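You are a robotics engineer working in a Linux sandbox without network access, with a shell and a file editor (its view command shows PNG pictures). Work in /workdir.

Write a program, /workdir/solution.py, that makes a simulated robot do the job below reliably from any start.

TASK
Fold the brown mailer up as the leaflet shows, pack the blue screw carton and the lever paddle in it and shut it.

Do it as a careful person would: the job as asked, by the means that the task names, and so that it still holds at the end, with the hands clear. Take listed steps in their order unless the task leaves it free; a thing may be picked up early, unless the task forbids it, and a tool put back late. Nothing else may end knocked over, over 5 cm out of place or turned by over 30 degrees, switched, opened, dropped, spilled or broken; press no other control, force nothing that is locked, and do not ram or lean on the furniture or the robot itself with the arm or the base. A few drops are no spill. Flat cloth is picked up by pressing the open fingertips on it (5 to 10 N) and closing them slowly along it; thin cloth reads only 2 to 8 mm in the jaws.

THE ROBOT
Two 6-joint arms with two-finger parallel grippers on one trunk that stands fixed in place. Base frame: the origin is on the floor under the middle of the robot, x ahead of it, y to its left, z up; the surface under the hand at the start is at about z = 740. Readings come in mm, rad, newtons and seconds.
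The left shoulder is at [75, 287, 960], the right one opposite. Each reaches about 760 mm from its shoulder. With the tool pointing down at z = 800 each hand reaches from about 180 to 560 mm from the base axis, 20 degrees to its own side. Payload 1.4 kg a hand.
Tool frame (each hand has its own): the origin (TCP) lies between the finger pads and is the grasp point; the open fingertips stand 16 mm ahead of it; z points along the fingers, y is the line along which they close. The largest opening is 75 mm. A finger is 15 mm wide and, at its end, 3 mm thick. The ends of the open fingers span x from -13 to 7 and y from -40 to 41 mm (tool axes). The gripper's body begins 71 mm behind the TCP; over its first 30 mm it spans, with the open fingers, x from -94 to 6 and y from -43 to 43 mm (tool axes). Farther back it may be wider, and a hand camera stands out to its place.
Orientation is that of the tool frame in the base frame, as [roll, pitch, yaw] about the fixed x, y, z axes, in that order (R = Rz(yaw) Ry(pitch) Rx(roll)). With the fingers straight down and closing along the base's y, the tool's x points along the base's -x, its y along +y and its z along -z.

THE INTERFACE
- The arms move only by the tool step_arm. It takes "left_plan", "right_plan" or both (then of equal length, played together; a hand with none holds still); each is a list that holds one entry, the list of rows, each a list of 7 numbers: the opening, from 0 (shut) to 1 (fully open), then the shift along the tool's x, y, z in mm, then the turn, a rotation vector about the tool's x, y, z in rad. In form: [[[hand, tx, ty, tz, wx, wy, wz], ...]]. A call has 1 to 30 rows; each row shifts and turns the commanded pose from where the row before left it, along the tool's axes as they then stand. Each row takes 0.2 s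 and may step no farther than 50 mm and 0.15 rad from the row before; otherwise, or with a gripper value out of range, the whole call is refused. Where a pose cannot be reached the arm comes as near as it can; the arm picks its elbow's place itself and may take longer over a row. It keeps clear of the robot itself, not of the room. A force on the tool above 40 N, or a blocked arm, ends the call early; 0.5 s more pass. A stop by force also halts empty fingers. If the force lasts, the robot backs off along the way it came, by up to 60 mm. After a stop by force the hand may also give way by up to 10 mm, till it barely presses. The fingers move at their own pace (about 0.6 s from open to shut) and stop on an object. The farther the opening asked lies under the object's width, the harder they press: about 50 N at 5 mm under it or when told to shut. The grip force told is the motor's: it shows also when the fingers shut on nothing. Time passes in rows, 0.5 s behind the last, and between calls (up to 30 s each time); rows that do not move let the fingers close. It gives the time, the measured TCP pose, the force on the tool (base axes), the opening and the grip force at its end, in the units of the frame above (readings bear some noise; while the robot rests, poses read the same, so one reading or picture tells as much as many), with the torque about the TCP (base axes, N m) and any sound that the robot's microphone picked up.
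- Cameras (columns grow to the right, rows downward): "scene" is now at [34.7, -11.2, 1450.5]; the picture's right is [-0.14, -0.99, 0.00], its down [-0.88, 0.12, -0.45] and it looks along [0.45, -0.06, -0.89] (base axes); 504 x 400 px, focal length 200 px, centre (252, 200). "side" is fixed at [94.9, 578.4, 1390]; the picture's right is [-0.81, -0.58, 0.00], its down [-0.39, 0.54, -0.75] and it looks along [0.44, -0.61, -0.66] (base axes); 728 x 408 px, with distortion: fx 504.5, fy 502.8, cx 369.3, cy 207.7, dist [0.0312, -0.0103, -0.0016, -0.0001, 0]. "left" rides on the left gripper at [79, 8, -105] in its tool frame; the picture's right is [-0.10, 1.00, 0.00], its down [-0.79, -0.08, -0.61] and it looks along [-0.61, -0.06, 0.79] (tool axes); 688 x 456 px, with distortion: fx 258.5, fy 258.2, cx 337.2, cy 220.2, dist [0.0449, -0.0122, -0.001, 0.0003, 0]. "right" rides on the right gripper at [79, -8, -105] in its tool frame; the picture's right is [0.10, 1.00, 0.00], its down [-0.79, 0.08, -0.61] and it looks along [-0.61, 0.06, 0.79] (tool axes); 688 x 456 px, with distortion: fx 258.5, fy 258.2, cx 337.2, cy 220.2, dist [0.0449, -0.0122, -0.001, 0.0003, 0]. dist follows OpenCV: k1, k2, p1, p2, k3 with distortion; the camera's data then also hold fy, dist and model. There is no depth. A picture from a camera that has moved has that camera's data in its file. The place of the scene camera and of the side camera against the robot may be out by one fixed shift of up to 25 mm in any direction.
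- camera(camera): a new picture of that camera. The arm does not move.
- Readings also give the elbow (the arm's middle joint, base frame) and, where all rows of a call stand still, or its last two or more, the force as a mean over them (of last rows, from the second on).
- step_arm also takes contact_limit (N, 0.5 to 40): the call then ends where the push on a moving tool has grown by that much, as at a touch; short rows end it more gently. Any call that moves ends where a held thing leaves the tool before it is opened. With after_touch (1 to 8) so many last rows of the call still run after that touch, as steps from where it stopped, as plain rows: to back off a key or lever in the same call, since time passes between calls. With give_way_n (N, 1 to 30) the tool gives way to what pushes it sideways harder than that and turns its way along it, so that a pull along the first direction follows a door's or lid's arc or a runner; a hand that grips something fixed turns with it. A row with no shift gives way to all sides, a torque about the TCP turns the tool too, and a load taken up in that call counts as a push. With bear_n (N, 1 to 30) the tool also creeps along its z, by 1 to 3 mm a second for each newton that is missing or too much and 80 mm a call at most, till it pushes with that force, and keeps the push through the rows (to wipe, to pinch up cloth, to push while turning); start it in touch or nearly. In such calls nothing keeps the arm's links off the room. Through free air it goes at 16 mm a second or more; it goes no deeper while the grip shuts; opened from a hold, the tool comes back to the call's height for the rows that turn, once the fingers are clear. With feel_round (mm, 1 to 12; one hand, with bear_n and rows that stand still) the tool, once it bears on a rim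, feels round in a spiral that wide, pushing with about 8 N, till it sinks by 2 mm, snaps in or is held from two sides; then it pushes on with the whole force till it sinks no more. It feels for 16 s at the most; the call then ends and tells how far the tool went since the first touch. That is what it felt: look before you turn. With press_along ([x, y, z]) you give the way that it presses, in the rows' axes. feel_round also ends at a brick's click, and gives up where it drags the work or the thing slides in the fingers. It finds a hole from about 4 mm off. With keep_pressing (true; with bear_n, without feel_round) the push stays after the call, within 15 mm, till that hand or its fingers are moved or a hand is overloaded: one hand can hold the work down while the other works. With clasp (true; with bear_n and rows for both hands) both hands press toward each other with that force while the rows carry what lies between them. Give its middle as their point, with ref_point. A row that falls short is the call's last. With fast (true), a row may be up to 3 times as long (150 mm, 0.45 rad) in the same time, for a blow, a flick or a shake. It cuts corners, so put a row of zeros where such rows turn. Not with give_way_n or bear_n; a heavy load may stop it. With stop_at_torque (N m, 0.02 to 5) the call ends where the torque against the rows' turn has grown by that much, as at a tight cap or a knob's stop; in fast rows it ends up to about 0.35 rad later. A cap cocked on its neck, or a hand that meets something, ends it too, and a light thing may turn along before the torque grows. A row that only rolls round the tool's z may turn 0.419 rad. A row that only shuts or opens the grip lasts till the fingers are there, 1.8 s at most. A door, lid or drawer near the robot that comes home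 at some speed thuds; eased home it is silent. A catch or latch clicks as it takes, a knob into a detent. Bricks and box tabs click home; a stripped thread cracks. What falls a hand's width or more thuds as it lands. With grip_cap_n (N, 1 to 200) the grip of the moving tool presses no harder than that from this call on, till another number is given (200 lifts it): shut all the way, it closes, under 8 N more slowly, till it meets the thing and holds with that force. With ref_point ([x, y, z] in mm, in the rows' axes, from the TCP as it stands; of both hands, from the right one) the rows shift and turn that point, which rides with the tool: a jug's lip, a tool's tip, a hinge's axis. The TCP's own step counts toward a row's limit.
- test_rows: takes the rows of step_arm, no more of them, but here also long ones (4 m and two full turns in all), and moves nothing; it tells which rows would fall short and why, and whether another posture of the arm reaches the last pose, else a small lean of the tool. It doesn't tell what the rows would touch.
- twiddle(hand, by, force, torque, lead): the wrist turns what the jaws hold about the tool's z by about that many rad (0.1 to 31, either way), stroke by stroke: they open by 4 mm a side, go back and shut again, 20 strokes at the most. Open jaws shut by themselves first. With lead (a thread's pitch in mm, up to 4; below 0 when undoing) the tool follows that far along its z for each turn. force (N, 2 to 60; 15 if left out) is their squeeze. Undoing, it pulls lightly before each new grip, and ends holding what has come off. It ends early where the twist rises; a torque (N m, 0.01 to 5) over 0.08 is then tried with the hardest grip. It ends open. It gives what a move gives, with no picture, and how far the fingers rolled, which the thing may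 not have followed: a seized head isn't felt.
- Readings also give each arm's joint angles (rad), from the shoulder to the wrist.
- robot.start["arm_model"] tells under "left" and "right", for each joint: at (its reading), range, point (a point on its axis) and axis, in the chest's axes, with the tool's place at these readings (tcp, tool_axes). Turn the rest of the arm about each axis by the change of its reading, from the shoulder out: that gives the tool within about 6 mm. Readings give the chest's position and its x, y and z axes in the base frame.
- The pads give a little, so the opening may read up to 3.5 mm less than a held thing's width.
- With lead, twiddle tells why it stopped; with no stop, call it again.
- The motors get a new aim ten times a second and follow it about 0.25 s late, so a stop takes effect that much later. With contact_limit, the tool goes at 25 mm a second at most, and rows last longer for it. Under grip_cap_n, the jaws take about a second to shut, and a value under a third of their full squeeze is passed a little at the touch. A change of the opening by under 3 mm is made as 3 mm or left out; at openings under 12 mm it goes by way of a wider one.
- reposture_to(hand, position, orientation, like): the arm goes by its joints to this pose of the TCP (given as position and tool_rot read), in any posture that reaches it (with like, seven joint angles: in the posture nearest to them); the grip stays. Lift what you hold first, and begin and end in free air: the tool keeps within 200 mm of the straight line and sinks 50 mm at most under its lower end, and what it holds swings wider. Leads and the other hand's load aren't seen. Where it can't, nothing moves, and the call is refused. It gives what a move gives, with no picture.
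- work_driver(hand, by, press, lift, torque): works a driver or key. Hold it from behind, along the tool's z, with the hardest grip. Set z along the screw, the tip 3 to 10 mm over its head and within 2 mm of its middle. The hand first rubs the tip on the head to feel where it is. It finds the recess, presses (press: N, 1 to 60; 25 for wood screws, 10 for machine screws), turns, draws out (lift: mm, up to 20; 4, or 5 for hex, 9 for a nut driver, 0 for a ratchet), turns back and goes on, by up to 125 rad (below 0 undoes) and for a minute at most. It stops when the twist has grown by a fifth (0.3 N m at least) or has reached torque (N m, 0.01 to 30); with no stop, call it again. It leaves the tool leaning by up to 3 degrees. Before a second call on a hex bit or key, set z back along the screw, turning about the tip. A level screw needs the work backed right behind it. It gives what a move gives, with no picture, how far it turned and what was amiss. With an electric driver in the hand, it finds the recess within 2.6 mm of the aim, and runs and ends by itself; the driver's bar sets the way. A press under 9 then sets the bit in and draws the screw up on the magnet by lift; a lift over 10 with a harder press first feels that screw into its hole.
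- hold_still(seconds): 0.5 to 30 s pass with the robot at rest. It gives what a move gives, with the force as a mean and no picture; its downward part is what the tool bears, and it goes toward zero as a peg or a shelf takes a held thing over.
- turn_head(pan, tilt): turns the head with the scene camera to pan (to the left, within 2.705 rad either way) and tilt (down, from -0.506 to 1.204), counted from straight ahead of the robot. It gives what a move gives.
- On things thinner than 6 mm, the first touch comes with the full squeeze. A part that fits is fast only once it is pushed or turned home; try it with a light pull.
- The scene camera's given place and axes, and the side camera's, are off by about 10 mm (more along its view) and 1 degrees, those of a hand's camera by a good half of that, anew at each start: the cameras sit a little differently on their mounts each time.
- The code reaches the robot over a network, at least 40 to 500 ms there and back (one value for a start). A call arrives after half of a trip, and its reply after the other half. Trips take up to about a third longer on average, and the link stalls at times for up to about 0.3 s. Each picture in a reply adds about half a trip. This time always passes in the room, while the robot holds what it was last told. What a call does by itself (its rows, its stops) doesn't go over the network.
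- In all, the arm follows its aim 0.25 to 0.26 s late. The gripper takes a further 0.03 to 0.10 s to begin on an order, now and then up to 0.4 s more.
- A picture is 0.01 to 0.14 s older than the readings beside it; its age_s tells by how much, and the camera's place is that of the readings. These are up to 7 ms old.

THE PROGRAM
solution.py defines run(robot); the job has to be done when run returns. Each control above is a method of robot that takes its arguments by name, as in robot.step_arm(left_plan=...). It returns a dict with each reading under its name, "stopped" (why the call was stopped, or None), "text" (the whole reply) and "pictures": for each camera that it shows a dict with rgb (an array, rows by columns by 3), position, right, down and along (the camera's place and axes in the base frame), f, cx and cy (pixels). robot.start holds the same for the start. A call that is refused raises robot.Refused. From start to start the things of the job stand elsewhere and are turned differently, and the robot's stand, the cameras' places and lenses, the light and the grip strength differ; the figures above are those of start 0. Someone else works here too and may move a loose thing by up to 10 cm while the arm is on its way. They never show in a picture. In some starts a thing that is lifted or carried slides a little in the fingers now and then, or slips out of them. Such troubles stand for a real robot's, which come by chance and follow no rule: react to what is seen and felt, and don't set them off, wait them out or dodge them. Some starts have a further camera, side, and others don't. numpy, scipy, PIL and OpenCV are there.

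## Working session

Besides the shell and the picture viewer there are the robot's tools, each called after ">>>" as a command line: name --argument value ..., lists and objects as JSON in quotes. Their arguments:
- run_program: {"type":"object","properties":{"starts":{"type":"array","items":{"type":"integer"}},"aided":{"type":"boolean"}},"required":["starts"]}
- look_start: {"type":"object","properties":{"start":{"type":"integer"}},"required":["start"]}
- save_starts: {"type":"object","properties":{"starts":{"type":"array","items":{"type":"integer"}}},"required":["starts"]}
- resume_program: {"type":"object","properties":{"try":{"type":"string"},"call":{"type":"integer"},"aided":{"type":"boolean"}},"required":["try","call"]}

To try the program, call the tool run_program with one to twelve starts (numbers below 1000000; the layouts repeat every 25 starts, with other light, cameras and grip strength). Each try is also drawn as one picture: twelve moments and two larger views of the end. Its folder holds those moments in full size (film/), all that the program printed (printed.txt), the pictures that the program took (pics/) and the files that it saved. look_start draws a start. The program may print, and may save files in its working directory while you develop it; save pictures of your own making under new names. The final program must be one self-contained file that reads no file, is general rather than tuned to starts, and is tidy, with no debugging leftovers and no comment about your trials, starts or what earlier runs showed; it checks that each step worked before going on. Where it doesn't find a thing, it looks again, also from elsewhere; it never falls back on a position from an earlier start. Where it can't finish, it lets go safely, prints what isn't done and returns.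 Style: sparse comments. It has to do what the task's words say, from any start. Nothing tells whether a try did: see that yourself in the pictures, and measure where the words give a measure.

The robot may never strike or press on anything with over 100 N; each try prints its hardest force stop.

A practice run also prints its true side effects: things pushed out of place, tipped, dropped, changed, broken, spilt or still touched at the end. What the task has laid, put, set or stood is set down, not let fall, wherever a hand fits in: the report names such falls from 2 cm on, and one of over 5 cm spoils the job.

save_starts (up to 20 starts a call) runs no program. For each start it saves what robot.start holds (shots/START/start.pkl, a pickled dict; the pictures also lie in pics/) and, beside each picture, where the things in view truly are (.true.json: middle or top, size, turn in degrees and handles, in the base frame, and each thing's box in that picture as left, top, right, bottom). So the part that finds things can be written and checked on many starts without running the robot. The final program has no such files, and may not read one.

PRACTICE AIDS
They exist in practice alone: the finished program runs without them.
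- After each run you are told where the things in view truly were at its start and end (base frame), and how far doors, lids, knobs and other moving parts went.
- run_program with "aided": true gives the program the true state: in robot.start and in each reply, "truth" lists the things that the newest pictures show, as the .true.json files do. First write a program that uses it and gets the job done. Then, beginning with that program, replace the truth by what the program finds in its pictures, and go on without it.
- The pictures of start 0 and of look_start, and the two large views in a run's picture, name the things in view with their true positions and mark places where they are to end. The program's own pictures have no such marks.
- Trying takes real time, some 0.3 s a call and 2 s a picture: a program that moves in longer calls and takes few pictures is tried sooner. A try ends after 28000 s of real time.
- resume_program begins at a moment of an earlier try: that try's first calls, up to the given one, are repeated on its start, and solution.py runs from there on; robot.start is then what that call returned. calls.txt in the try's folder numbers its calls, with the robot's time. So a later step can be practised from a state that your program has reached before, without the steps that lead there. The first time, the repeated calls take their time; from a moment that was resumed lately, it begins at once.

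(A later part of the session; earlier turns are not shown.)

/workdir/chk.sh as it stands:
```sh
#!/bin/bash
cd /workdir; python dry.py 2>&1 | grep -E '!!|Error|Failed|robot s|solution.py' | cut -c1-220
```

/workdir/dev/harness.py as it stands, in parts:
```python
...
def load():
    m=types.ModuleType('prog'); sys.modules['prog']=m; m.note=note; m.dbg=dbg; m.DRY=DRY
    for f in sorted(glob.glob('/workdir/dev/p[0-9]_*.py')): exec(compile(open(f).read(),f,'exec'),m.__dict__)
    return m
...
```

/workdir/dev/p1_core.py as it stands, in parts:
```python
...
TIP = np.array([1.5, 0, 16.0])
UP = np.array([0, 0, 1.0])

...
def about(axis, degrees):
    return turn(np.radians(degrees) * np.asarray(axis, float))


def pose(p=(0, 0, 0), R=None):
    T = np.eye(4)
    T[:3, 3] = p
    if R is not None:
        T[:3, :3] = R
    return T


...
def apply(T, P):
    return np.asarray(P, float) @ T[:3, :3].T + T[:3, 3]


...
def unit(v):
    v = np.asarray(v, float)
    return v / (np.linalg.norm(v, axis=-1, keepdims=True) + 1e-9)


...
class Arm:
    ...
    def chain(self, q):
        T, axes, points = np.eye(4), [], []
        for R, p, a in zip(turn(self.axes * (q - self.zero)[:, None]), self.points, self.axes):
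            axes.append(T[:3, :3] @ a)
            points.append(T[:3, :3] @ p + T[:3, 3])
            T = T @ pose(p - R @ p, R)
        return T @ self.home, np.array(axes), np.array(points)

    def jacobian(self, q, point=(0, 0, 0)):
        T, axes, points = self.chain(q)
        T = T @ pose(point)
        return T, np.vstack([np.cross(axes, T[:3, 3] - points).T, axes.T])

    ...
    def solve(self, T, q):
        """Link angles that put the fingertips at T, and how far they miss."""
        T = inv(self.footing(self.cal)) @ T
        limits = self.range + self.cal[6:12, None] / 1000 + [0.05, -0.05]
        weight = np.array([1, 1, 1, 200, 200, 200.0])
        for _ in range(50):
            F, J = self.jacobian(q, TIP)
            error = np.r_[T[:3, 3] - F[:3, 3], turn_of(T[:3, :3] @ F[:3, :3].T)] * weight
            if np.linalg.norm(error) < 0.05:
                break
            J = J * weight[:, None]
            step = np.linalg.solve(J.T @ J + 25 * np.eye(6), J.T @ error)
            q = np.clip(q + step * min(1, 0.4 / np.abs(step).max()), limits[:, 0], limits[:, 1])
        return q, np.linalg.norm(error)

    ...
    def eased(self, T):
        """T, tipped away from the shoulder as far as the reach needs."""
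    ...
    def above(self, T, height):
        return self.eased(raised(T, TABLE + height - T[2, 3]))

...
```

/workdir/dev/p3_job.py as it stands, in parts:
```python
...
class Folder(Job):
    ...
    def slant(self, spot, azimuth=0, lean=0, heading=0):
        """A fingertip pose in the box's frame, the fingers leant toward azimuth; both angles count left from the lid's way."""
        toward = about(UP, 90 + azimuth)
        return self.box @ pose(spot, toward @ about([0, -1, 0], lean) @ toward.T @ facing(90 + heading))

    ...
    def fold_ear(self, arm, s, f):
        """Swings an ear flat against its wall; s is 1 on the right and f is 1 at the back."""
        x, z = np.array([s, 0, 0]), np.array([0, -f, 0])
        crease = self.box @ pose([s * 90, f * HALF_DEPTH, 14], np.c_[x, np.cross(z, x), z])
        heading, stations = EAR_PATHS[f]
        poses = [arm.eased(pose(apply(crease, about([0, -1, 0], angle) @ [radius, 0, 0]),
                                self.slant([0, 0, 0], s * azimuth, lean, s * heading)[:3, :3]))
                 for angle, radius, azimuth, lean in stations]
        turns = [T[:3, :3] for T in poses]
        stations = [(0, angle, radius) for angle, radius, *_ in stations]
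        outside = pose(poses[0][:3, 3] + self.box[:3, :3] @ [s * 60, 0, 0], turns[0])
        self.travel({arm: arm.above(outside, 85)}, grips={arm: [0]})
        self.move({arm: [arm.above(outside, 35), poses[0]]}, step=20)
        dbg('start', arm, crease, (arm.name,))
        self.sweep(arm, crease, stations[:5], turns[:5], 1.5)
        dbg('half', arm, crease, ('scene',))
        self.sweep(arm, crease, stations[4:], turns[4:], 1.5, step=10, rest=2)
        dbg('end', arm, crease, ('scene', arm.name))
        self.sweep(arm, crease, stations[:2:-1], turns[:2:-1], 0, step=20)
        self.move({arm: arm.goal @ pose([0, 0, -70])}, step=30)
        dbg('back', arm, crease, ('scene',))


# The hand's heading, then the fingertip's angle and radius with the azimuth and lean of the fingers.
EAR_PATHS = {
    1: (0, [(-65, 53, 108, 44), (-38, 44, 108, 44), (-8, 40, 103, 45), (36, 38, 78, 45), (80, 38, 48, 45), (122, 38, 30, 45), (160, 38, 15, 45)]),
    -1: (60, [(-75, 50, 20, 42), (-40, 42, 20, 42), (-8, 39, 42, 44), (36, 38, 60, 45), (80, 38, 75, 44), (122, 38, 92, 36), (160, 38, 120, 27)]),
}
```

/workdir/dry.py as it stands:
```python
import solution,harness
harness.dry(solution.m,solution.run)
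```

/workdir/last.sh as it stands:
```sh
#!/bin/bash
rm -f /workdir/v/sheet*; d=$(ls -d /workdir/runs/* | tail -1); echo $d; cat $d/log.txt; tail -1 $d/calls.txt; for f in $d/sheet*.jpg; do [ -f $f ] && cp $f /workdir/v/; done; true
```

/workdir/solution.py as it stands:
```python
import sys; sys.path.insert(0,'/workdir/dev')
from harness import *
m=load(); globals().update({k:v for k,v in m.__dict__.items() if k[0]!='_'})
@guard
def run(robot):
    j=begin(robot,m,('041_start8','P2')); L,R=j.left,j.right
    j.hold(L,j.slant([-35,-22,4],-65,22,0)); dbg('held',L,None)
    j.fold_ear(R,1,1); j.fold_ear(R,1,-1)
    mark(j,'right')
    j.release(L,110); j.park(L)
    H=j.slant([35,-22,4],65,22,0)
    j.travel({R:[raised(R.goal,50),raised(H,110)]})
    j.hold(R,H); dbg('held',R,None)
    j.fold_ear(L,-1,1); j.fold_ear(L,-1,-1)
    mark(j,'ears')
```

```bash
cd /workdir; sed -i 's/(-75, 50, 20, 42), (-40, 42, 20, 42), (-8, 39, 42, 44)/(-75, 50, 48, 36), (-40, 42, 48, 36), (-8, 39, 50, 40)/' dev/p3_job.py; ./chk.sh
```

```text
 robot s 85.80000000000001
```

>>> resume_program --try "041_start8" --call 162 --aided true

```text
start 8: the program ran to its end; ended at 286 s after 7 calls; force stops 1, the hardest at 40 N; side effects: spares is still touched; picture: runs/043_start8/film.png
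truly, at the start (base frame, mm): brown mailer middle [426.0, -13.0, 741.0], turned -79.0 degrees; blue screw carton middle [332.0, 430.0, 750.0], turned -137.0 degrees; brown mailer inside top [430.0, -12.0, 743.0], turned -79.0 degrees; lever paddle middle [528.0, -310.0, 748.0], turned -148.0 degrees; brown mailer left inner wall middle [388.0, 180.0, 741.0], turned to 0.0 degrees (shut 90.0, open 0.0); brown mailer right front ear middle [361.0, -143.0, 741.0], turned to -0.0 degrees (shut 90.0, open 0.0); brown mailer left wall top middle [395.0, 146.0, 741.0], turned to 0.0 degrees (shut 90.0, open 0.0); brown mailer left outer wall middle [402.0, 111.0, 741.0], turned to -0.0 degrees (shut 90.0, open 0.0); brown mailer front wall middle [339.0, -30.0, 741.0], turned to 0.0 degrees (shut 90.0, open 0.0); brown mailer left front ear middle [318.0, 83.0, 741.0], turned to -0.0 degrees (shut 90.0, open 0.0); brown mailer right outer wall middle [450.0, -137.0, 741.0], turned to -0.0 degrees (shut 90.0, open 0.0); brown mailer right wall top middle [456.0, -172.0, 741.0], turned to 0.0 degrees (shut 90.0, open 0.0); brown mailer left back ear middle [490.0, 116.0, 741.0], turned to 0.0 degrees (shut 90.0, open 0.0); brown mailer right inner wall middle [463.0, -207.0, 741.0], turned to 0.0 degrees (shut 90.0, open 0.0); brown mailer right back ear middle [534.0, -109.0, 741.0], turned to 0.0 degrees (shut 90.0, open 0.0); brown mailer back wall middle [513.0, 4.0, 741.0], turned to -0.0 degrees (shut 90.0, open 0.0)
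truly, at the end (base frame, mm): brown mailer middle [402.0, 0.0, 741.0], turned -89.0 degrees; blue screw carton middle [332.0, 430.0, 750.0], turned -137.0 degrees; brown mailer inside top [406.0, 0.0, 743.0], turned -89.0 degrees; lever paddle middle [528.0, -310.0, 748.0], turned -148.0 degrees; brown mailer front wall middle [345.0, -1.0, 774.0], turned to 88.7 degrees (shut 90.0, open 0.0); brown mailer right back ear middle [478.0, -110.0, 771.0], turned to -33.9 degrees (shut 90.0, open 0.0); brown mailer left front ear middle [328.0, 109.0, 772.0], turned to -36.2 degrees (shut 90.0, open 0.0); brown mailer left outer wall middle [400.0, 126.0, 742.0], turned to 0.6 degrees (shut 90.0, open 0.0); brown mailer back wall middle [462.0, 1.0, 774.0], turned to 83.2 degrees (shut 90.0, open 0.0); brown mailer right inner wall middle [405.0, -197.0, 742.0], turned to 0.0 degrees (shut 90.0, open 0.0); brown mailer right wall top middle [405.0, -162.0, 742.0], turned to 0.0 degrees (shut 90.0, open 0.0); brown mailer left back ear middle [474.0, 112.0, 771.0], turned to -33.9 degrees (shut 90.0, open 0.0); brown mailer right outer wall middle [404.0, -126.0, 742.0], turned to 0.0 degrees (shut 90.0, open 0.0); brown mailer left wall top middle [399.0, 162.0, 742.0], turned to 0.3 degrees (shut 90.0, open 0.0); brown mailer right lid wing middle [499.0, -105.0, 852.0], turned to 0.1 degrees (shut 90.0, open 0.0); brown mailer lid middle [497.0, 1.0, 851.0], turned to -27.5 degrees (shut 90.0, open 0.0)
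truly, parts that move: brown mailer left inner wall turns from 90 (shut) to 0 (open) degrees: 0 at the start, 0 to 0.1 on the way, 0.1 at the end; brown mailer right front ear turns from 90 (shut) to 0 (open) degrees: -0 at the start, -32.5 to -0 on the way, -32.5 at the end; brown mailer left wall top turns from 90 (shut) to 0 (open) degrees: 0 at the start, 0 to 0.3 on the way, 0.3 at the end; brown mailer left outer wall turns from 90 (shut) to 0 (open) degrees: -0 at the start, -0 to 0.6 on the way, 0.6 at the end; brown mailer front wall turns from 90 (shut) to 0 (open) degrees: 0 at the start, 0 to 88.7 on the way, 88.7 at the end; brown mailer left front ear turns from 90 (shut) to 0 (open) degrees: -0 at the start, -36.2 to -0 on the way, -36.2 at the end; brown mailer right outer wall turns from 90 (shut) to 0 (open) degrees: -0 at the start, -0 to -0 on the way, 0 at the end; brown mailer right wall top turns from 90 (shut) to 0 (open) degrees: 0 at the start, 0 to 0 on the way, 0 at the end
```

```bash
cd /workdir; ./last.sh
```

```text
/workdir/runs/043_start8
hold 21.8
#167 held | box [402.0, 0.0, 741.0] -89.0 0 | back=83 front=89 Lbe=-34 Lfe=-36 lid=-28 Rbe=-34 Rfe=-32
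     tip [-39.9 -28.3   0.7] goal [-39.1 -27.9   1.2] rot err [-0.   0.2  0. ] F [  0.3   1.1 -24.2] open 0.0 grip 39.4
  [ 169 stopped in row 4 (right hand) : the force on the tool passed its limit at 40 N (the readings are from after the stop); the commanded pose is now the measured one ]
  [ 169 STOPPED stopped in row 4 (right hand): the force on the tool passed its limit at 40 N (the readings are from after the stop); the commanded pose is now the measured one ]
    ~^^^^^^^
  File "solution.py", line 8, in run
    j.fold_ear(R,1,1); j.fold_ear(R,1,-1)
    ~~~~~~~~~~^^^^^^^
  File "/workdir/dev/p3_job.py", line 257, in fold_ear
    self.move({arm: [arm.above(outside, 35), poses[0]]}, step=20)
    ~~~~~~~~~^^^^^^^^^^^^^^^^^^^^^^^^^^^^^^^^^^^^^^^^^^^^^^^^^^^^
  File "/workdir/dev/p1_core.py", line 306, in move
    self.follow(paths, free=free, **options)
    ~~~~~~~~~~~^^^^^^^^^^^^^^^^^^^^^^^^^^^^^
  File "/workdir/dev/p1_core.py", line 289, in follow
    self.send(aims, grips, **options)
    ~~~~~~~~~^^^^^^^^^^^^^^^^^^^^^^^^
  File "/workdir/dev/p1_core.py", line 271, in send
    raise Failed(f"a move was cut short: {trouble} {reply.get(trouble, '')}")
prog.Failed: a move was cut short: stopped in row 4 (right hand): the force on the tool passed its limit at 40 N (the readings are from after the stop); the commanded pose is now the measured one 

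== checkpoint end call 169 t 286.3
real s 20.3 {'step_arm': array([ 7., 20., 15.])}
169 286.3 s step_arm
```

View /workdir/v/sheet0.jpg

```text
The path /workdir/v/sheet0.jpg does not exist. Please provide a valid path.
```

```bash
cd /workdir; tail -3 runs/043_start8/calls.txt | cut -c1-300; ls runs/043_start8 runs/043_start8/film; python - <<'E'
import sys; sys.path.insert(0,'/workdir/dev')
import harness,pickle,numpy as np
m=harness.load()
j,n=pickle.load(open('runs/043_start8/ck_end.pkl','rb'))
R=j.right; print(m.inv(j.box)@R.tip(), R.q, R.range.T)
E
```

```text
167 281.5 s step_arm
168 284.7 s step_arm
169 286.3 s step_arm
runs/043_start8:
calls.txt
ck_end.pkl
film
film.png
log.txt
pics
printed.txt
solution.py

runs/043_start8/film:
00_271s.png
01_271s.png
02_271s.png
03_286s.png
04_286s.png
05_286s.png
06_286s.png
07_286s.png
08_286s.png
09_286s.png
10_286s.png
11_286s.png
[[  0.1  -0.7  -0.7 168.1]
 [ -1.   -0.1  -0.  151.2]
 [ -0.    0.7  -0.7  31.9]
 [  0.    0.    0.    1. ]] [ 0.   1.4  0.5  1.2  0.8 -0.1] [[-2.6 -1.5  0.  -1.5  0.  -2.1]
 [ 3.   2.1  3.1  1.5  3.1  2.1]]
```

View /workdir/runs/043_start8/film.png

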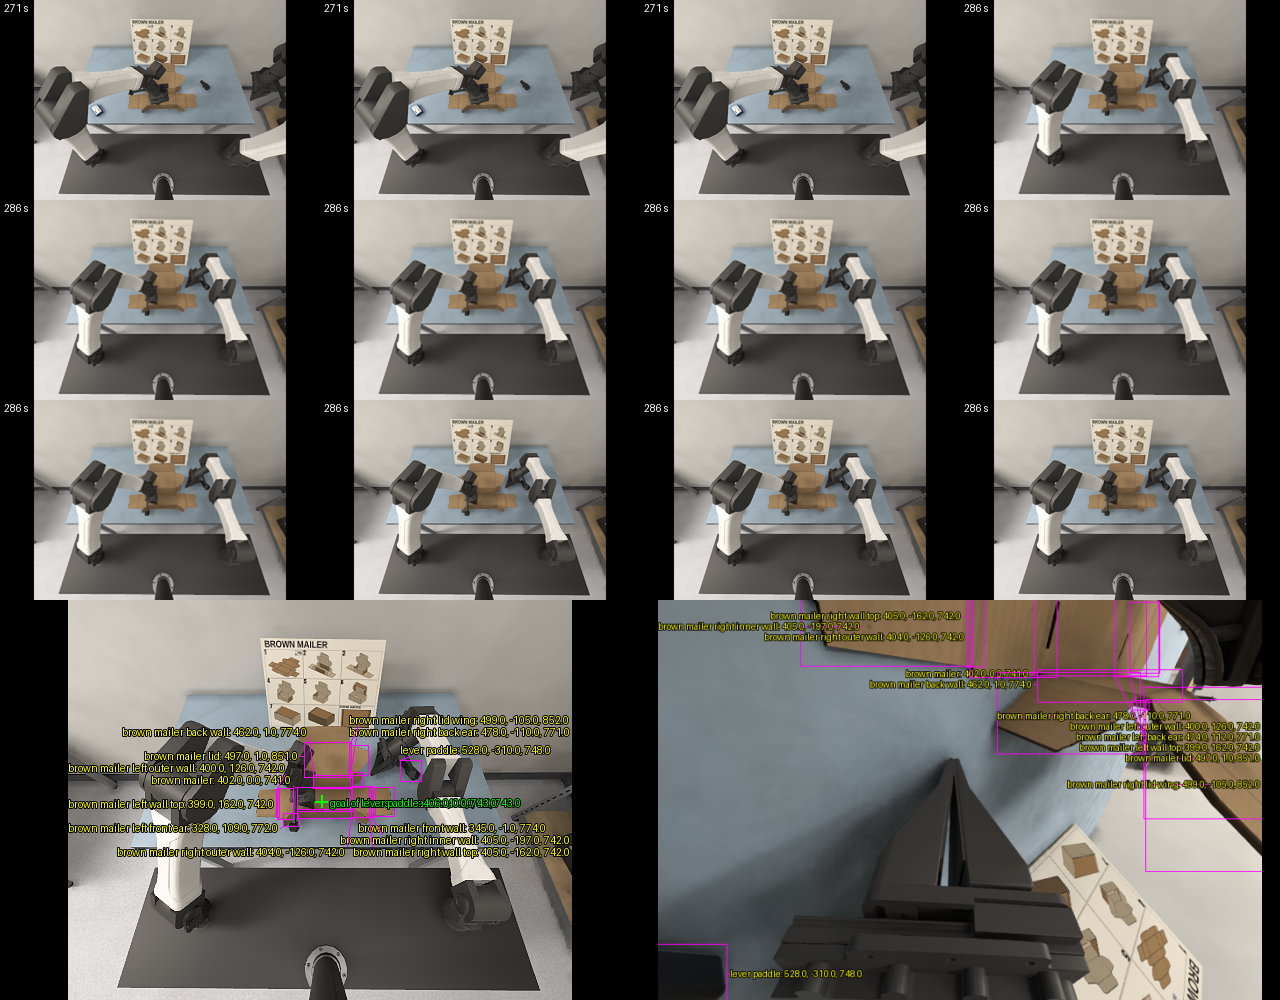

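```bash
cd /workdir; cat > /tmp/s5.py <<'E'
import sys; sys.path.insert(0,'/workdir/dev')
import harness,pickle,numpy as np
m=harness.load()
j,n=pickle.load(open('runs/043_start8/ck_end.pkl','rb'))
R=j.right; np.set_printoptions(precision=2,suppress=True)
def info(q):
    T,ax,pt=R.chain(q); J=R.jacobian(q)[1]
    F=np.linalg.inv(J.T)[:3]*(np.array([6,24,16,19,19,15])*m.STIFFNESS)
    a,b=pt[2]-pt[1],pt[3]-pt[2]
    return q, 'elbow',round(np.degrees(np.arccos(m.unit(a)@m.unit(b)))),'fric',np.abs(F).sum(1).round(), np.linalg.norm(a).round(),np.linalg.norm(b).round()
print(*info(R.q))
s,f=1,1
x, z = np.array([s, 0, 0]), np.array([0, -f, 0])
crease = j.box @ m.pose([s * 90, f * 56.5, 14], np.c_[x, np.cross(z, x), z])
h,st=m.EAR_PATHS[f]
for a,r,az,lean in st:
    T=R.eased(m.pose(m.apply(crease,m.about([0,-1,0],a)@[r,0,0]),j.slant([0,0,0],az,lean,h)[:3,:3]))
    print(a,*info(R.solve(T,R.q)[0]))
    if a==-65:
        o=m.pose(T[:3,3]+j.box[:3,:3]@[60,0,0],T[:3,:3])
        for hh in (85,35): print('out',hh,*info(R.solve(R.above(o,hh),R.q)[0]))
E
python /tmp/s5.py
```

```text
[ 0.02  1.42  0.48  1.21  0.82 -0.06] elbow 14 fric [75. 10.  5.] 264.0 252.0
-65 [0.14 1.45 0.55 1.33 0.81 0.05] elbow 18 fric [59.  2.  6.] 264.0 252.0
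out 85 [ 0.02  1.28  0.6   1.51  0.83 -0.11] elbow 21 fric [50.  7.  5.] 264.0 252.0
out 35 [ 0.02  1.46  0.44  1.53  0.84 -0.1 ] elbow 12 fric [88. 10.  4.] 264.0 252.0
-38 [0.12 1.28 0.89 1.17 0.81 0.03] elbow 37 fric [28.  2.  5.] 264.0 252.0
-8 [0.1  1.11 1.24 0.93 0.79 0.03] elbow 57 fric [19.  3.  5.] 264.0 252.0
36 [0.13 0.74 1.96 0.13 0.83 0.24] elbow 99 fric [12.  3.  6.] 264.0 252.0
80 [ 0.32  0.53  2.4  -0.5   1.2   0.45] elbow 124 fric [10.  5.  9.] 264.0 252.0
122 [ 0.53  0.51  2.41 -0.57  1.56  0.52] elbow 125 fric [10.  7.  9.] 264.0 252.0
160 [ 0.64  0.56  2.27 -0.43  1.82  0.54] elbow 116 fric [10.  8.  8.] 264.0 252.0
```

```bash
cd /workdir; python - <<'E'
s=open('dev/p1_core.py').read()
s=s.replace('''        weight = np.array([1, 1, 1, 200''','''        limits[2, 0] = BENT_ELBOW
        weight = np.array([1, 1, 1, 200''')
s=s.replace('''UP = np.array''','''BENT_ELBOW = 0.9  # with a straighter elbow the joints' friction reads as a large force
UP = np.array''',1)
open('dev/p1_core.py','w').write(s)
E
python /tmp/s5.py; ./chk.sh
```

```text
[ 0.02  1.42  0.48  1.21  0.82 -0.06] elbow 14 fric [75. 10.  5.] 264.0 252.0
-65 [0.13 1.23 0.98 0.98 0.77 0.03] elbow 42 fric [25.  2.  5.] 264.0 252.0
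out 85 [ 0.    1.08  0.97  1.21  0.77 -0.15] elbow 42 fric [25.  6.  5.] 264.0 252.0
out 35 [ 0.01  1.22  0.92  1.18  0.78 -0.14] elbow 39 fric [27.  6.  4.] 264.0 252.0
-38 [0.11 1.23 1.   1.08 0.8  0.02] elbow 43 fric [25.  3.  5.] 264.0 252.0
-8 [0.1  1.11 1.24 0.93 0.79 0.03] elbow 57 fric [19.  3.  5.] 264.0 252.0
36 [0.13 0.74 1.96 0.13 0.83 0.24] elbow 99 fric [12.  3.  6.] 264.0 252.0
80 [ 0.32  0.53  2.4  -0.5   1.2   0.45] elbow 124 fric [10.  5.  9.] 264.0 252.0
122 [ 0.53  0.51  2.41 -0.57  1.56  0.52] elbow 125 fric [10.  7.  9.] 264.0 252.0
160 [ 0.64  0.56  2.27 -0.43  1.82  0.54] elbow 116 fric [10.  8.  8.] 264.0 252.0
 robot s 85.80000000000001
```

>>> resume_program --try "043_start8" --call 162 --aided true

```text
start 8: the program ran to its end; ended at 373 s after 57 calls; force stops 0; side effects: spares is still touched; picture: runs/044_start8/film.png
truly, at the start (base frame, mm): brown mailer middle [426.0, -13.0, 741.0], turned -79.0 degrees; blue screw carton middle [332.0, 430.0, 750.0], turned -137.0 degrees; brown mailer inside top [430.0, -12.0, 743.0], turned -79.0 degrees; lever paddle middle [528.0, -310.0, 748.0], turned -148.0 degrees; brown mailer left inner wall middle [388.0, 180.0, 741.0], turned to 0.0 degrees (shut 90.0, open 0.0); brown mailer right front ear middle [361.0, -143.0, 741.0], turned to -0.0 degrees (shut 90.0, open 0.0); brown mailer left wall top middle [395.0, 146.0, 741.0], turned to 0.0 degrees (shut 90.0, open 0.0); brown mailer left outer wall middle [402.0, 111.0, 741.0], turned to -0.0 degrees (shut 90.0, open 0.0); brown mailer front wall middle [339.0, -30.0, 741.0], turned to 0.0 degrees (shut 90.0, open 0.0); brown mailer left front ear middle [318.0, 83.0, 741.0], turned to -0.0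 degrees (shut 90.0, open 0.0); brown mailer right outer wall middle [450.0, -137.0, 741.0], turned to -0.0 degrees (shut 90.0, open 0.0); brown mailer right wall top middle [456.0, -172.0, 741.0], turned to 0.0 degrees (shut 90.0, open 0.0); brown mailer left back ear middle [490.0, 116.0, 741.0], turned to 0.0 degrees (shut 90.0, open 0.0); brown mailer right inner wall middle [463.0, -207.0, 741.0], turned to 0.0 degrees (shut 90.0, open 0.0); brown mailer right back ear middle [534.0, -109.0, 741.0], turned to 0.0 degrees (shut 90.0, open 0.0); brown mailer back wall middle [513.0, 4.0, 741.0], turned to -0.0 degrees (shut 90.0, open 0.0)
truly, at the end (base frame, mm): brown mailer middle [401.0, 0.0, 741.0], turned -89.0 degrees; blue screw carton middle [332.0, 430.0, 750.0], turned -137.0 degrees; brown mailer inside top [405.0, 0.0, 743.0], turned -89.0 degrees; lever paddle middle [528.0, -310.0, 748.0], turned -148.0 degrees; brown mailer right front ear middle [362.0, -89.0, 778.0], turned to 92.6 degrees (shut 90.0, open 0.0); brown mailer front wall middle [336.0, -1.0, 773.0], turned to 74.8 degrees (shut 90.0, open 0.0); brown mailer left front ear middle [358.0, 98.0, 778.0], turned to 69.8 degrees (shut 90.0, open 0.0); brown mailer right outer wall middle [403.0, -126.0, 742.0], turned to 0.0 degrees (shut 90.0, open 0.0); brown mailer left wall top middle [399.0, 162.0, 742.0], turned to 0.3 degrees (shut 90.0, open 0.0); brown mailer left inner wall middle [399.0, 197.0, 742.0], turned to 0.1 degrees (shut 90.0, open 0.0); brown mailer back wall middle [470.0, 1.0, 772.0], turned to 68.1 degrees (shut 90.0, open 0.0); brown mailer left outer wall middle [400.0, 126.0, 742.0], turned to 0.0 degrees (shut 90.0, open 0.0); brown mailer right back ear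 middle [472.0, -114.0, 770.0], turned to -2.6 degrees (shut 90.0, open 0.0); brown mailer right wall top middle [403.0, -162.0, 742.0], turned to -0.0 degrees (shut 90.0, open 0.0); brown mailer left back ear middle [470.0, 116.0, 770.0], turned to -4.1 degrees (shut 90.0, open 0.0); brown mailer right inner wall middle [404.0, -197.0, 742.0], turned to 0.0 degrees (shut 90.0, open 0.0)
truly, parts that move: brown mailer left inner wall turns from 90 (shut) to 0 (open) degrees: 0 at the start, 0 to 0.1 on the way, 0.1 at the end; brown mailer right front ear turns from 90 (shut) to 0 (open) degrees: -0 at the start, -32.5 to 172 on the way, 92.6 at the end; brown mailer left wall top turns from 90 (shut) to 0 (open) degrees: 0 at the start, 0 to 0.3 on the way, 0.3 at the end; brown mailer left outer wall turns from 90 (shut) to 0 (open) degrees: -0 at the start, -0 to 0.6 on the way, 0 at the end; brown mailer front wall turns from 90 (shut) to 0 (open) degrees: 0 at the start, 0 to 89.1 on the way, 74.8 at the end; brown mailer left front ear turns from 90 (shut) to 0 (open) degrees: -0 at the start, -36.2 to 160.7 on the way, 69.8 at the end; brown mailer right outer wall turns from 90 (shut) to 0 (open) degrees: -0 at the start, -0 to -0 on the way, 0 at the end; brown mailer right wall top turns from 90 (shut) to 0 (open) degrees: 0 at the start, 0 to 0 on the way, -0 at the end
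```

```bash
cd /workdir; ./last.sh
```

```text
/workdir/runs/044_start8
hold 21.8
#167 held | box [402.0, 0.0, 741.0] -89.0 0 | back=83 front=89 Lbe=-34 Lfe=-36 lid=-28 Rbe=-34 Rfe=-32
     tip [-38.9 -27.2   1.4] goal [-39.9 -27.4   1. ] rot err [ 0.1 -0.1 -0.1] F [ -1.2   0.1 -24.3] open 0.0 grip 39.9
#170 start | box [402.0, 0.0, 741.0] -89.0 0 | back=83 front=89 Lbe=-34 Lfe=-36 lid=-28 Rbe=-34
     tip [ 18.1   0.1 -46.7] goal [ 22.4   0.  -48. ] rot err [-0.3 -0.  -0.1] F [-0.2 -5.3 -4.6] open 0.0 grip 37.6
#172 half | box [402.0, 0.0, 741.0] -89.0 0 | back=83 front=89 Lbe=-34 Lfe=-36 Rbe=6 Rfe=-32
     tip [-2.9  2.6 43.8] goal [ 6.6  0.  37.4] rot err [-1.2  1.9 -1.8] F [ 1.2  6.7 12. ] open 0.0 grip 37.8
#175 end | box [402.0, 0.0, 741.0] -89.0 0 | back=80 front=89 Lbe=-34 Lfe=-36 lid=-27 Rbe=6 Rfe=-32
     tip [-48.3  15.2   0.5] goal [-35.7   0.   13. ] rot err [ 3.1 -0.2 -2.8] F [ -9.4  -6.1 -11.8] open 0.0 grip 38.7
#178 back | box [402.0, 0.0, 741.0] -89.0 0 | back=80 front=89 Lbe=-34 Lfe=-36 Rbe=-3 Rfe=-32
     tip [80.4 51.6 27.8] goal [79.2 49.5 32.6] rot err [ 1.3 -0.2 -0.1] F [ 2.9  7.  -4.5] open 0.0 grip 38.0
#181 start | box [402.0, 0.0, 741.0] -89.0 0 | back=80 front=89 Lbe=-34 Lfe=-36 lid=-27 Rfe=-32
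     tip [ 13.5  -0.5 -46.2] goal [ 12.9   0.  -48.3] rot err [0.3 0.3 0. ] F [-9.4  7.7  5.1] open 0.0 grip 38.5
#183 half | box [402.0, 0.0, 741.0] -89.0 0 | back=80 front=89 Lbe=-34 Lfe=-36 Rbe=-3 Rfe=90
     tip [ -4.2 -11.8  54.3] goal [ 6.6  0.  37.4] rot err [ 4.4 -0.8  1.9] F [-2.6  5.  12.7] open 0.0 grip 37.9
#186 end | box [402.0, 0.0, 741.0] -89.0 0 | back=80 front=80 Lbe=-34 Lfe=-36 Rbe=-3 Rfe=172
     tip [-44.3  -2.2   5.5] goal [-35.7   0.   13. ] rot err [-1.6 -0.2  1.3] F [-5.8  2.4 10.2] open 0.0 grip 38.7
#189 back | box [402.0, 0.0, 741.0] -89.0 0 | back=80 front=80 Lbe=-34 Lfe=-36 Rbe=-3 Rfe=95
     tip [ 73.1 -49.4  -5.3] goal [ 73.6 -49.5  -2.4] rot err [ 0.1 -0.3  0.2] F [ 4.  -4.9 -2.8] open 0.0 grip 38.7
== checkpoint right call 189 t 317.6
hold 22.8
#197 held | box [402.0, 0.0, 741.0] -89.0 0 | back=80 front=80 Lbe=-34 Lfe=-36 lid=-27 Rbe=-3 Rfe=95
     tip [ 39.8 -31.1  -2.8] goal [ 38.8 -30.2  -1.7] rot err [-0.2 -0.1 -0.1] F [ -0.4   0.8 -24.7] open 0.0 grip 37.9
#200 start | box [402.0, 0.0, 741.0] -89.0 0 | back=80 front=80 Lbe=-34 lid=-27 Rbe=-3 Rfe=95
     tip [ 20.9  -1.  -45.1] goal [ 22.4   0.  -48. ] rot err [ 0.2 -0.   0. ] F [ -0.3   7.2 -24.5] open 0.0 grip 39.4
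#202 half | box [401.0, 0.0, 741.0] -89.0 0 | back=79 front=80 Lbe=4 Lfe=-36 Rbe=-3 Rfe=95
     tip [-4.6 -1.1 46. ] goal [ 6.6  0.  37.4] rot err [1.2 1.9 1.6] F [ 2.4 -7.2  9.7] open 0.0 grip 39.8
#205 end | box [401.0, 0.0, 741.0] -89.0 0 | back=68 front=80 Lbe=4 Lfe=-36 lid=-27 Rbe=-3 Rfe=95
     tip [-50.9 -21.8  -7.4] goal [-35.7   0.   13. ] rot err [-4.9 -0.7  3.3] F [-6.5  5.4 -8.3] open 0.0 grip 39.2
#208 back | box [401.0, 0.0, 741.0] -89.0 0 | back=68 front=80 Lbe=-4 Lfe=-36 Rbe=-3 Rfe=95
     tip [ 79.2 -49.4  31.8] goal [ 79.2 -49.5  32.6] rot err [-0.3 -0.1 -0. ] F [ 3.6 -6.8 -4.6] open 0.0 grip 39.4
#211 start | box [401.0, 0.0, 741.0] -89.0 0 | back=68 front=80 Lfe=-36 lid=-27 Rbe=-3 Rfe=95
     tip [ 13.3   0.3 -46.7] goal [ 12.9   0.  -48.3] rot err [0.1 0.1 0. ] F [-7.9 -8.7  2.7] open 0.0 grip 39.3
#213 half | box [401.0, 0.0, 741.0] -89.0 0 | back=68 front=84 Lbe=-4 Lfe=96 Rbe=-3 Rfe=95
     tip [-2.9  9.4 51.1] goal [ 6.6  0.  37.4] rot err [-3.3 -0.9 -1.7] F [ 0.1 -4.3  8.2] open 0.0 grip 39.8
#216 end | box [401.0, 0.0, 741.0] -89.0 0 | back=68 front=67 Lbe=-4 Lfe=161 Rbe=-3 Rfe=93
     tip [-55.3   5.4   7.7] goal [-35.7   0.   13. ] rot err [ 0.3 -0.7 -4. ] F [-7.9 -3.  18.9] open 0.0 grip 39.3
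#219 back | box [401.0, 0.0, 741.0] -89.0 0 | back=68 front=75 Lbe=-4 Lfe=70 Rbe=-3 Rfe=93
     tip [74.6 49.9 -1.5] goal [73.6 49.5 -2.4] rot err [-0.3 -0.2 -0.1] F [ 2.9  6.6 -9.1] open 0.0 grip 39.7
== checkpoint ears call 219 t 372.3
== checkpoint end call 219 t 372.3
real s 166.3 {'step_arm': array([ 37., 141., 101.]), 'camera': array([20., 23.,  0.])}
219 372.7 s camera
```

View /workdir/v/sheet0.jpg

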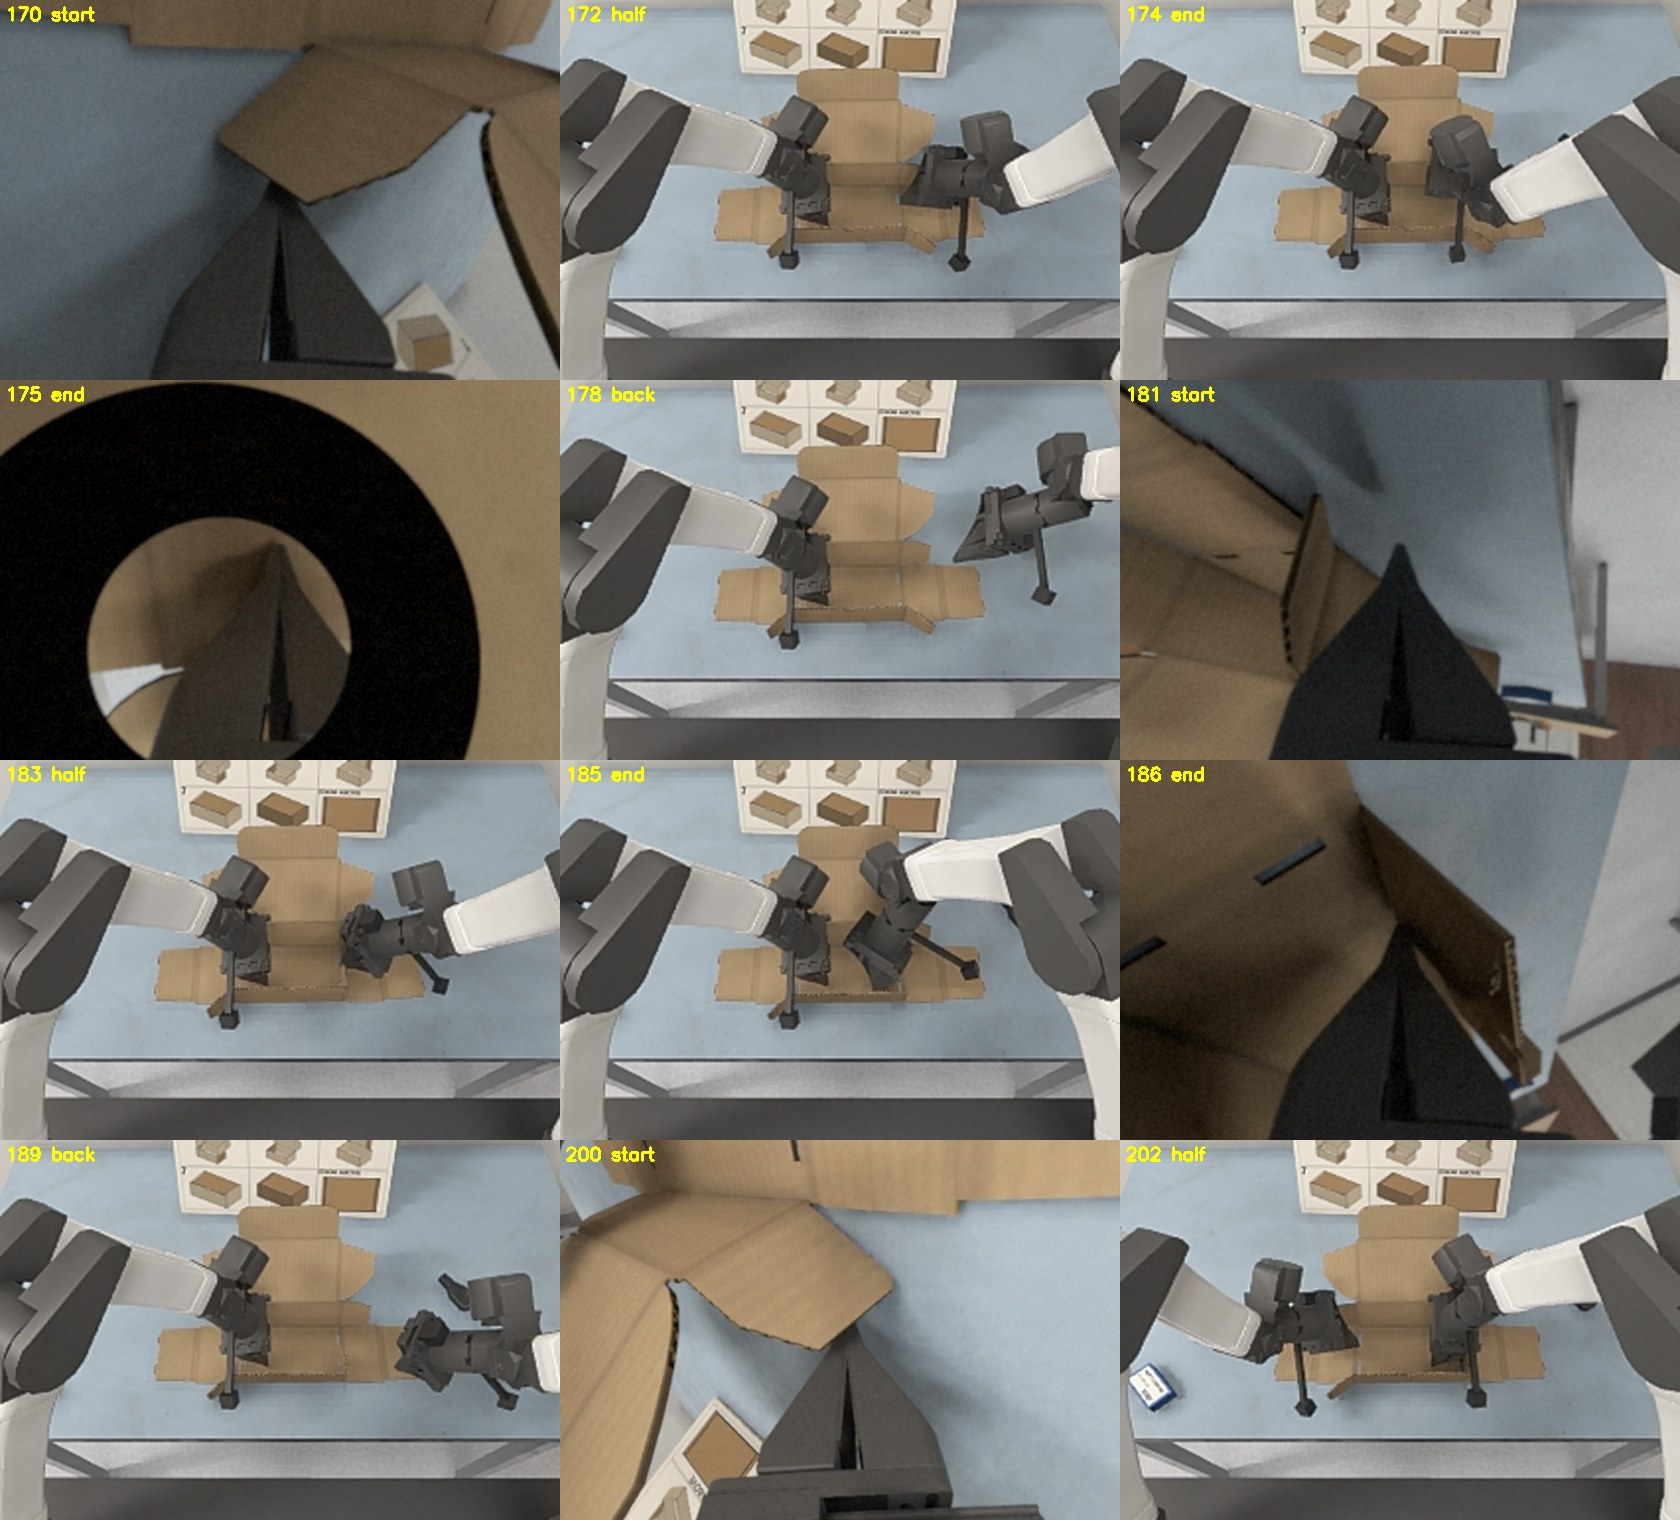

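```bash
cd /workdir; python - <<'E'
s=open('dev/p3_job.py').read()
i=s.index('EAR_PATHS = {')
s=s[:i]+'''EAR_PATHS = {
    1: (0, [(-68, 50, 108, 44), (-48, 36, 108, 44), (-12, 30, 103, 45), (32, 28, 78, 45), (76, 28, 48, 45), (118, 29, 30, 43), (156, 31, 18, 41)]),
    -1: (60, [(-75, 48, 48, 36), (-45, 35, 48, 36), (-12, 30, 50, 40), (32, 28, 60, 45), (76, 28, 75, 44), (118, 29, 92, 36), (156, 31, 120, 27)]),
}
'''
s=s.replace("turns[:5], 1.5)","turns[:5], 0.9, step=10)").replace("turns[4:], 1.5, step=10","turns[4:], 0.9, step=8").replace("f * HALF_DEPTH, 14]","f * HALF_DEPTH, 12]")
open('dev/p3_job.py','w').write(s)
E
./chk.sh
```

```text
 robot s 85.80000000000001
```

>>> resume_program --try "043_start8" --call 162 --aided true

```text
start 8: the program ran to its end; ended at 373 s after 57 calls; force stops 0; side effects: spares is still touched; picture: runs/045_start8/film.png
truly, at the start (base frame, mm): brown mailer middle [426.0, -13.0, 741.0], turned -79.0 degrees; blue screw carton middle [332.0, 430.0, 750.0], turned -137.0 degrees; brown mailer inside top [430.0, -12.0, 743.0], turned -79.0 degrees; lever paddle middle [528.0, -310.0, 748.0], turned -148.0 degrees; brown mailer left inner wall middle [388.0, 180.0, 741.0], turned to 0.0 degrees (shut 90.0, open 0.0); brown mailer right front ear middle [361.0, -143.0, 741.0], turned to -0.0 degrees (shut 90.0, open 0.0); brown mailer left wall top middle [395.0, 146.0, 741.0], turned to 0.0 degrees (shut 90.0, open 0.0); brown mailer left outer wall middle [402.0, 111.0, 741.0], turned to -0.0 degrees (shut 90.0, open 0.0); brown mailer front wall middle [339.0, -30.0, 741.0], turned to 0.0 degrees (shut 90.0, open 0.0); brown mailer left front ear middle [318.0, 83.0, 741.0], turned to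 -0.0 degrees (shut 90.0, open 0.0); brown mailer right outer wall middle [450.0, -137.0, 741.0], turned to -0.0 degrees (shut 90.0, open 0.0); brown mailer right wall top middle [456.0, -172.0, 741.0], turned to 0.0 degrees (shut 90.0, open 0.0); brown mailer left back ear middle [490.0, 116.0, 741.0], turned to 0.0 degrees (shut 90.0, open 0.0); brown mailer right inner wall middle [463.0, -207.0, 741.0], turned to 0.0 degrees (shut 90.0, open 0.0); brown mailer right back ear middle [534.0, -109.0, 741.0], turned to 0.0 degrees (shut 90.0, open 0.0); brown mailer back wall middle [513.0, 4.0, 741.0], turned to -0.0 degrees (shut 90.0, open 0.0)
truly, at the end (base frame, mm): brown mailer middle [402.0, 0.0, 741.0], turned -89.0 degrees; blue screw carton middle [332.0, 430.0, 750.0], turned -137.0 degrees; brown mailer inside top [406.0, 0.0, 743.0], turned -89.0 degrees; lever paddle middle [528.0, -310.0, 748.0], turned -148.0 degrees; brown mailer right front ear middle [366.0, -89.0, 777.0], turned to 94.3 degrees (shut 90.0, open 0.0); brown mailer front wall middle [340.0, -2.0, 773.0], turned to 79.6 degrees (shut 90.0, open 0.0); brown mailer right outer wall middle [405.0, -126.0, 742.0], turned to 0.0 degrees (shut 90.0, open 0.0); brown mailer left front ear middle [363.0, 87.0, 777.0], turned to 94.8 degrees (shut 90.0, open 0.0); brown mailer left wall top middle [400.0, 161.0, 742.0], turned to 0.3 degrees (shut 90.0, open 0.0); brown mailer left inner wall middle [399.0, 197.0, 742.0], turned to 0.1 degrees (shut 90.0, open 0.0); brown mailer left outer wall middle [400.0, 126.0, 741.0], turned to -0.0 degrees (shut 90.0, open 0.0); brown mailer back wall middle [482.0, 1.0, 765.0], turned to 44.8 degrees (shut 90.0, open 0.0); brown mailer right wall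 top middle [405.0, -162.0, 742.0], turned to 0.0 degrees (shut 90.0, open 0.0); brown mailer left back ear middle [462.0, 95.0, 781.0], turned to 79.2 degrees (shut 90.0, open 0.0); brown mailer right inner wall middle [406.0, -198.0, 742.0], turned to 0.0 degrees (shut 90.0, open 0.0); brown mailer lid middle [557.0, 2.0, 804.0], turned to -27.4 degrees (shut 90.0, open 0.0)
truly, parts that move: brown mailer left inner wall turns from 90 (shut) to 0 (open) degrees: 0 at the start, 0 to 0.1 on the way, 0.1 at the end; brown mailer right front ear turns from 90 (shut) to 0 (open) degrees: -0 at the start, -32.5 to 172 on the way, 94.3 at the end; brown mailer left wall top turns from 90 (shut) to 0 (open) degrees: 0 at the start, 0 to 0.3 on the way, 0.3 at the end; brown mailer left outer wall turns from 90 (shut) to 0 (open) degrees: -0 at the start, -0 to 0.6 on the way, -0 at the end; brown mailer front wall turns from 90 (shut) to 0 (open) degrees: 0 at the start, 0 to 91.5 on the way, 79.6 at the end; brown mailer left front ear turns from 90 (shut) to 0 (open) degrees: -0 at the start, -36.2 to 172 on the way, 94.8 at the end; brown mailer right outer wall turns from 90 (shut) to 0 (open) degrees: -0 at the start, -0 to -0 on the way, 0 at the end; brown mailer right wall top turns from 90 (shut) to 0 (open) degrees: 0 at the start, 0 to 0 on the way, 0 at the end
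```

```bash
cd /workdir; ./last.sh
```

```text
/workdir/runs/045_start8
hold 21.8
#167 held | box [402.0, 0.0, 741.0] -89.0 0 | back=83 front=89 Lbe=-34 Lfe=-36 lid=-28 Rbe=-34 Rfe=-32
     tip [-39.9 -29.7   0.2] goal [-39.8 -29.8   0.2] rot err [ 0. -0.  0.] F [ -0.6   0.6 -24.2] open 0.0 grip 39.4
#170 start | box [402.0, 0.0, 741.0] -89.0 0 | back=83 front=89 Lbe=-34 Lfe=-36 lid=-28 Rbe=-34
     tip [ 14.8  -0.3 -43.7] goal [ 18.7   0.  -46.4] rot err [-0.4  0.2 -0. ] F [-0.4 -5.8 -7. ] open 0.0 grip 38.4
#172 half | box [402.0, 0.0, 741.0] -89.0 0 | back=80 front=89 Lbe=-34 Lfe=-36 Rbe=81 Rfe=-32
     tip [ 5.2 -3.8 38.5] goal [ 6.8  0.  27.2] rot err [-2.5  1.  -0.4] F [-0.9  6.2  9.6] open 0.0 grip 38.2
#175 end | box [402.0, 0.0, 741.0] -89.0 0 | back=79 front=89 Lbe=-31 Lfe=-36 lid=-28 Rbe=172 Rfe=-32
     tip [-37.4   7.    7.6] goal [-28.3   0.   12.6] rot err [ 1.4  0.5 -1.7] F [ -9.7  -5.5 -12.6] open 0.0 grip 38.5
#178 back | box [402.0, 0.0, 741.0] -89.0 0 | back=79 front=89 Lbe=-31 Lfe=-36 Rbe=95 Rfe=-32
     tip [73.8 50.  24.5] goal [72.2 49.5 25.1] rot err [ 0.7 -0.  -0.2] F [ 2.9  7.5 -8.4] open 0.0 grip 38.5
#181 start | box [402.0, 0.0, 741.0] -89.0 0 | back=79 front=89 Lbe=-31 Lfe=-36 Rbe=95 Rfe=-32
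     tip [ 12.2  -0.7 -43.5] goal [ 12.4   0.  -46.4] rot err [0.4 0.2 0.1] F [-9.1  7.5  4.8] open 0.0 grip 38.1
#183 half | box [402.0, 0.0, 741.0] -89.0 0 | back=79 front=91 Lbe=-31 Lfe=-36 Rbe=95 Rfe=96
     tip [ 1.7 -4.8 35.1] goal [ 6.8  0.  27.2] rot err [ 1.9 -0.2  0.9] F [-1.4  4.6 13.2] open 0.0 grip 38.4
#186 end | box [402.0, 0.0, 741.0] -89.0 0 | back=79 front=85 Lbe=-31 Lfe=-36 Rbe=95 Rfe=172
     tip [-33.6  -0.6   7.2] goal [-28.3   0.   12.6] rot err [-1.5  0.2  0.8] F [-6.3  2.  10. ] open 0.0 grip 38.2
#189 back | box [402.0, 0.0, 741.0] -89.0 0 | back=79 front=84 Lbe=-31 Lfe=-36 Rbe=95 Rfe=94
     tip [ 65.9 -50.1 -10.7] goal [ 66.6 -49.5  -9.9] rot err [ 0.5 -0.2  0.1] F [ 5.1 -6.  -3.7] open 0.0 grip 38.4
== checkpoint right call 189 t 318.1
hold 22.8
#197 held | box [402.0, 0.0, 741.0] -89.0 0 | back=79 front=84 Lbe=-31 Lfe=-36 lid=-28 Rbe=95 Rfe=94
     tip [ 39.4 -28.7  -2.2] goal [ 39.3 -27.7  -1.8] rot err [-0.1 -0.1  0.1] F [ -0.7   1.2 -25. ] open 0.0 grip 37.9
#200 start | box [402.0, 0.0, 741.0] -89.0 0 | back=79 front=84 Lbe=-31 lid=-28 Rbe=95 Rfe=94
     tip [ 17.4  -3.8 -46.7] goal [ 18.7   0.  -46.4] rot err [-0.5 -0.1  0. ] F [ -0.5   7.8 -56.7] open 0.0 grip 39.0
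#202 half | box [402.0, 0.0, 741.0] -89.0 0 | back=67 front=84 Lbe=79 Lfe=-36 Rbe=95 Rfe=94
     tip [ 3.8  2.4 40.8] goal [ 6.8  0.  27.2] rot err [2.6 0.9 0.5] F [-1.  -3.1  5.3] open 0.0 grip 39.8
#205 end | box [403.0, 0.0, 741.0] -89.0 0 | back=31 front=84 Lbe=145 Lfe=-36 Rbe=95 Rfe=94
     tip [-31.5  -0.1  12.3] goal [-28.3   0.   12.6] rot err [-0.3 -0.   1. ] F [-10.6   3.  -13.2] open 0.0 grip 39.7
#208 back | box [402.0, 0.0, 741.0] -89.0 0 | back=45 front=84 Lbe=79 Lfe=-36 Rbe=95 Rfe=94
     tip [ 72.8 -48.3  25.3] goal [ 72.2 -49.5  25.1] rot err [-0.3 -0.2  0.1] F [ 2.1 -5.6  5.3] open 0.0 grip 39.5
#211 start | box [402.0, 0.0, 741.0] -89.0 0 | back=45 front=84 Lbe=79 Lfe=-36 Rbe=95 Rfe=94
     tip [ 11.5   1.6 -43.3] goal [ 12.4   0.  -46.4] rot err [-0.3  0.3 -0.3] F [-8.1 -8.6  3.5] open 0.0 grip 39.1
#213 half | box [402.0, 0.0, 741.0] -89.0 0 | back=45 front=91 Lbe=79 Lfe=99 Rbe=95 Rfe=94
     tip [ 1.1  5.5 36.9] goal [ 6.8  0.  27.2] rot err [-2.  -0.3 -1.1] F [-0.2 -3.3  8.7] open 0.0 grip 39.3
#216 end | box [402.0, 0.0, 741.0] -89.0 0 | back=45 front=80 Lbe=79 Lfe=172 Rbe=95 Rfe=94
     tip [-36.2   5.    4.8] goal [-28.3   0.   12.6] rot err [ 1.1 -0.  -1. ] F [-8.5 -4.1 17.8] open 0.0 grip 39.3
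#219 back | box [402.0, 0.0, 741.0] -89.0 0 | back=45 front=80 Lbe=79 Lfe=95 Rbe=95 Rfe=94
     tip [67.8 48.3 -9.9] goal [66.6 49.5 -9.9] rot err [-0.3  0.1 -0. ] F [ 4.8  9.4 -6.4] open 0.0 grip 38.9
== checkpoint ears call 219 t 372.6
== checkpoint end call 219 t 372.6
real s 174.2 {'step_arm': array([ 37., 149., 101.]), 'camera': array([20., 24.,  0.])}
219 372.9 s camera
```

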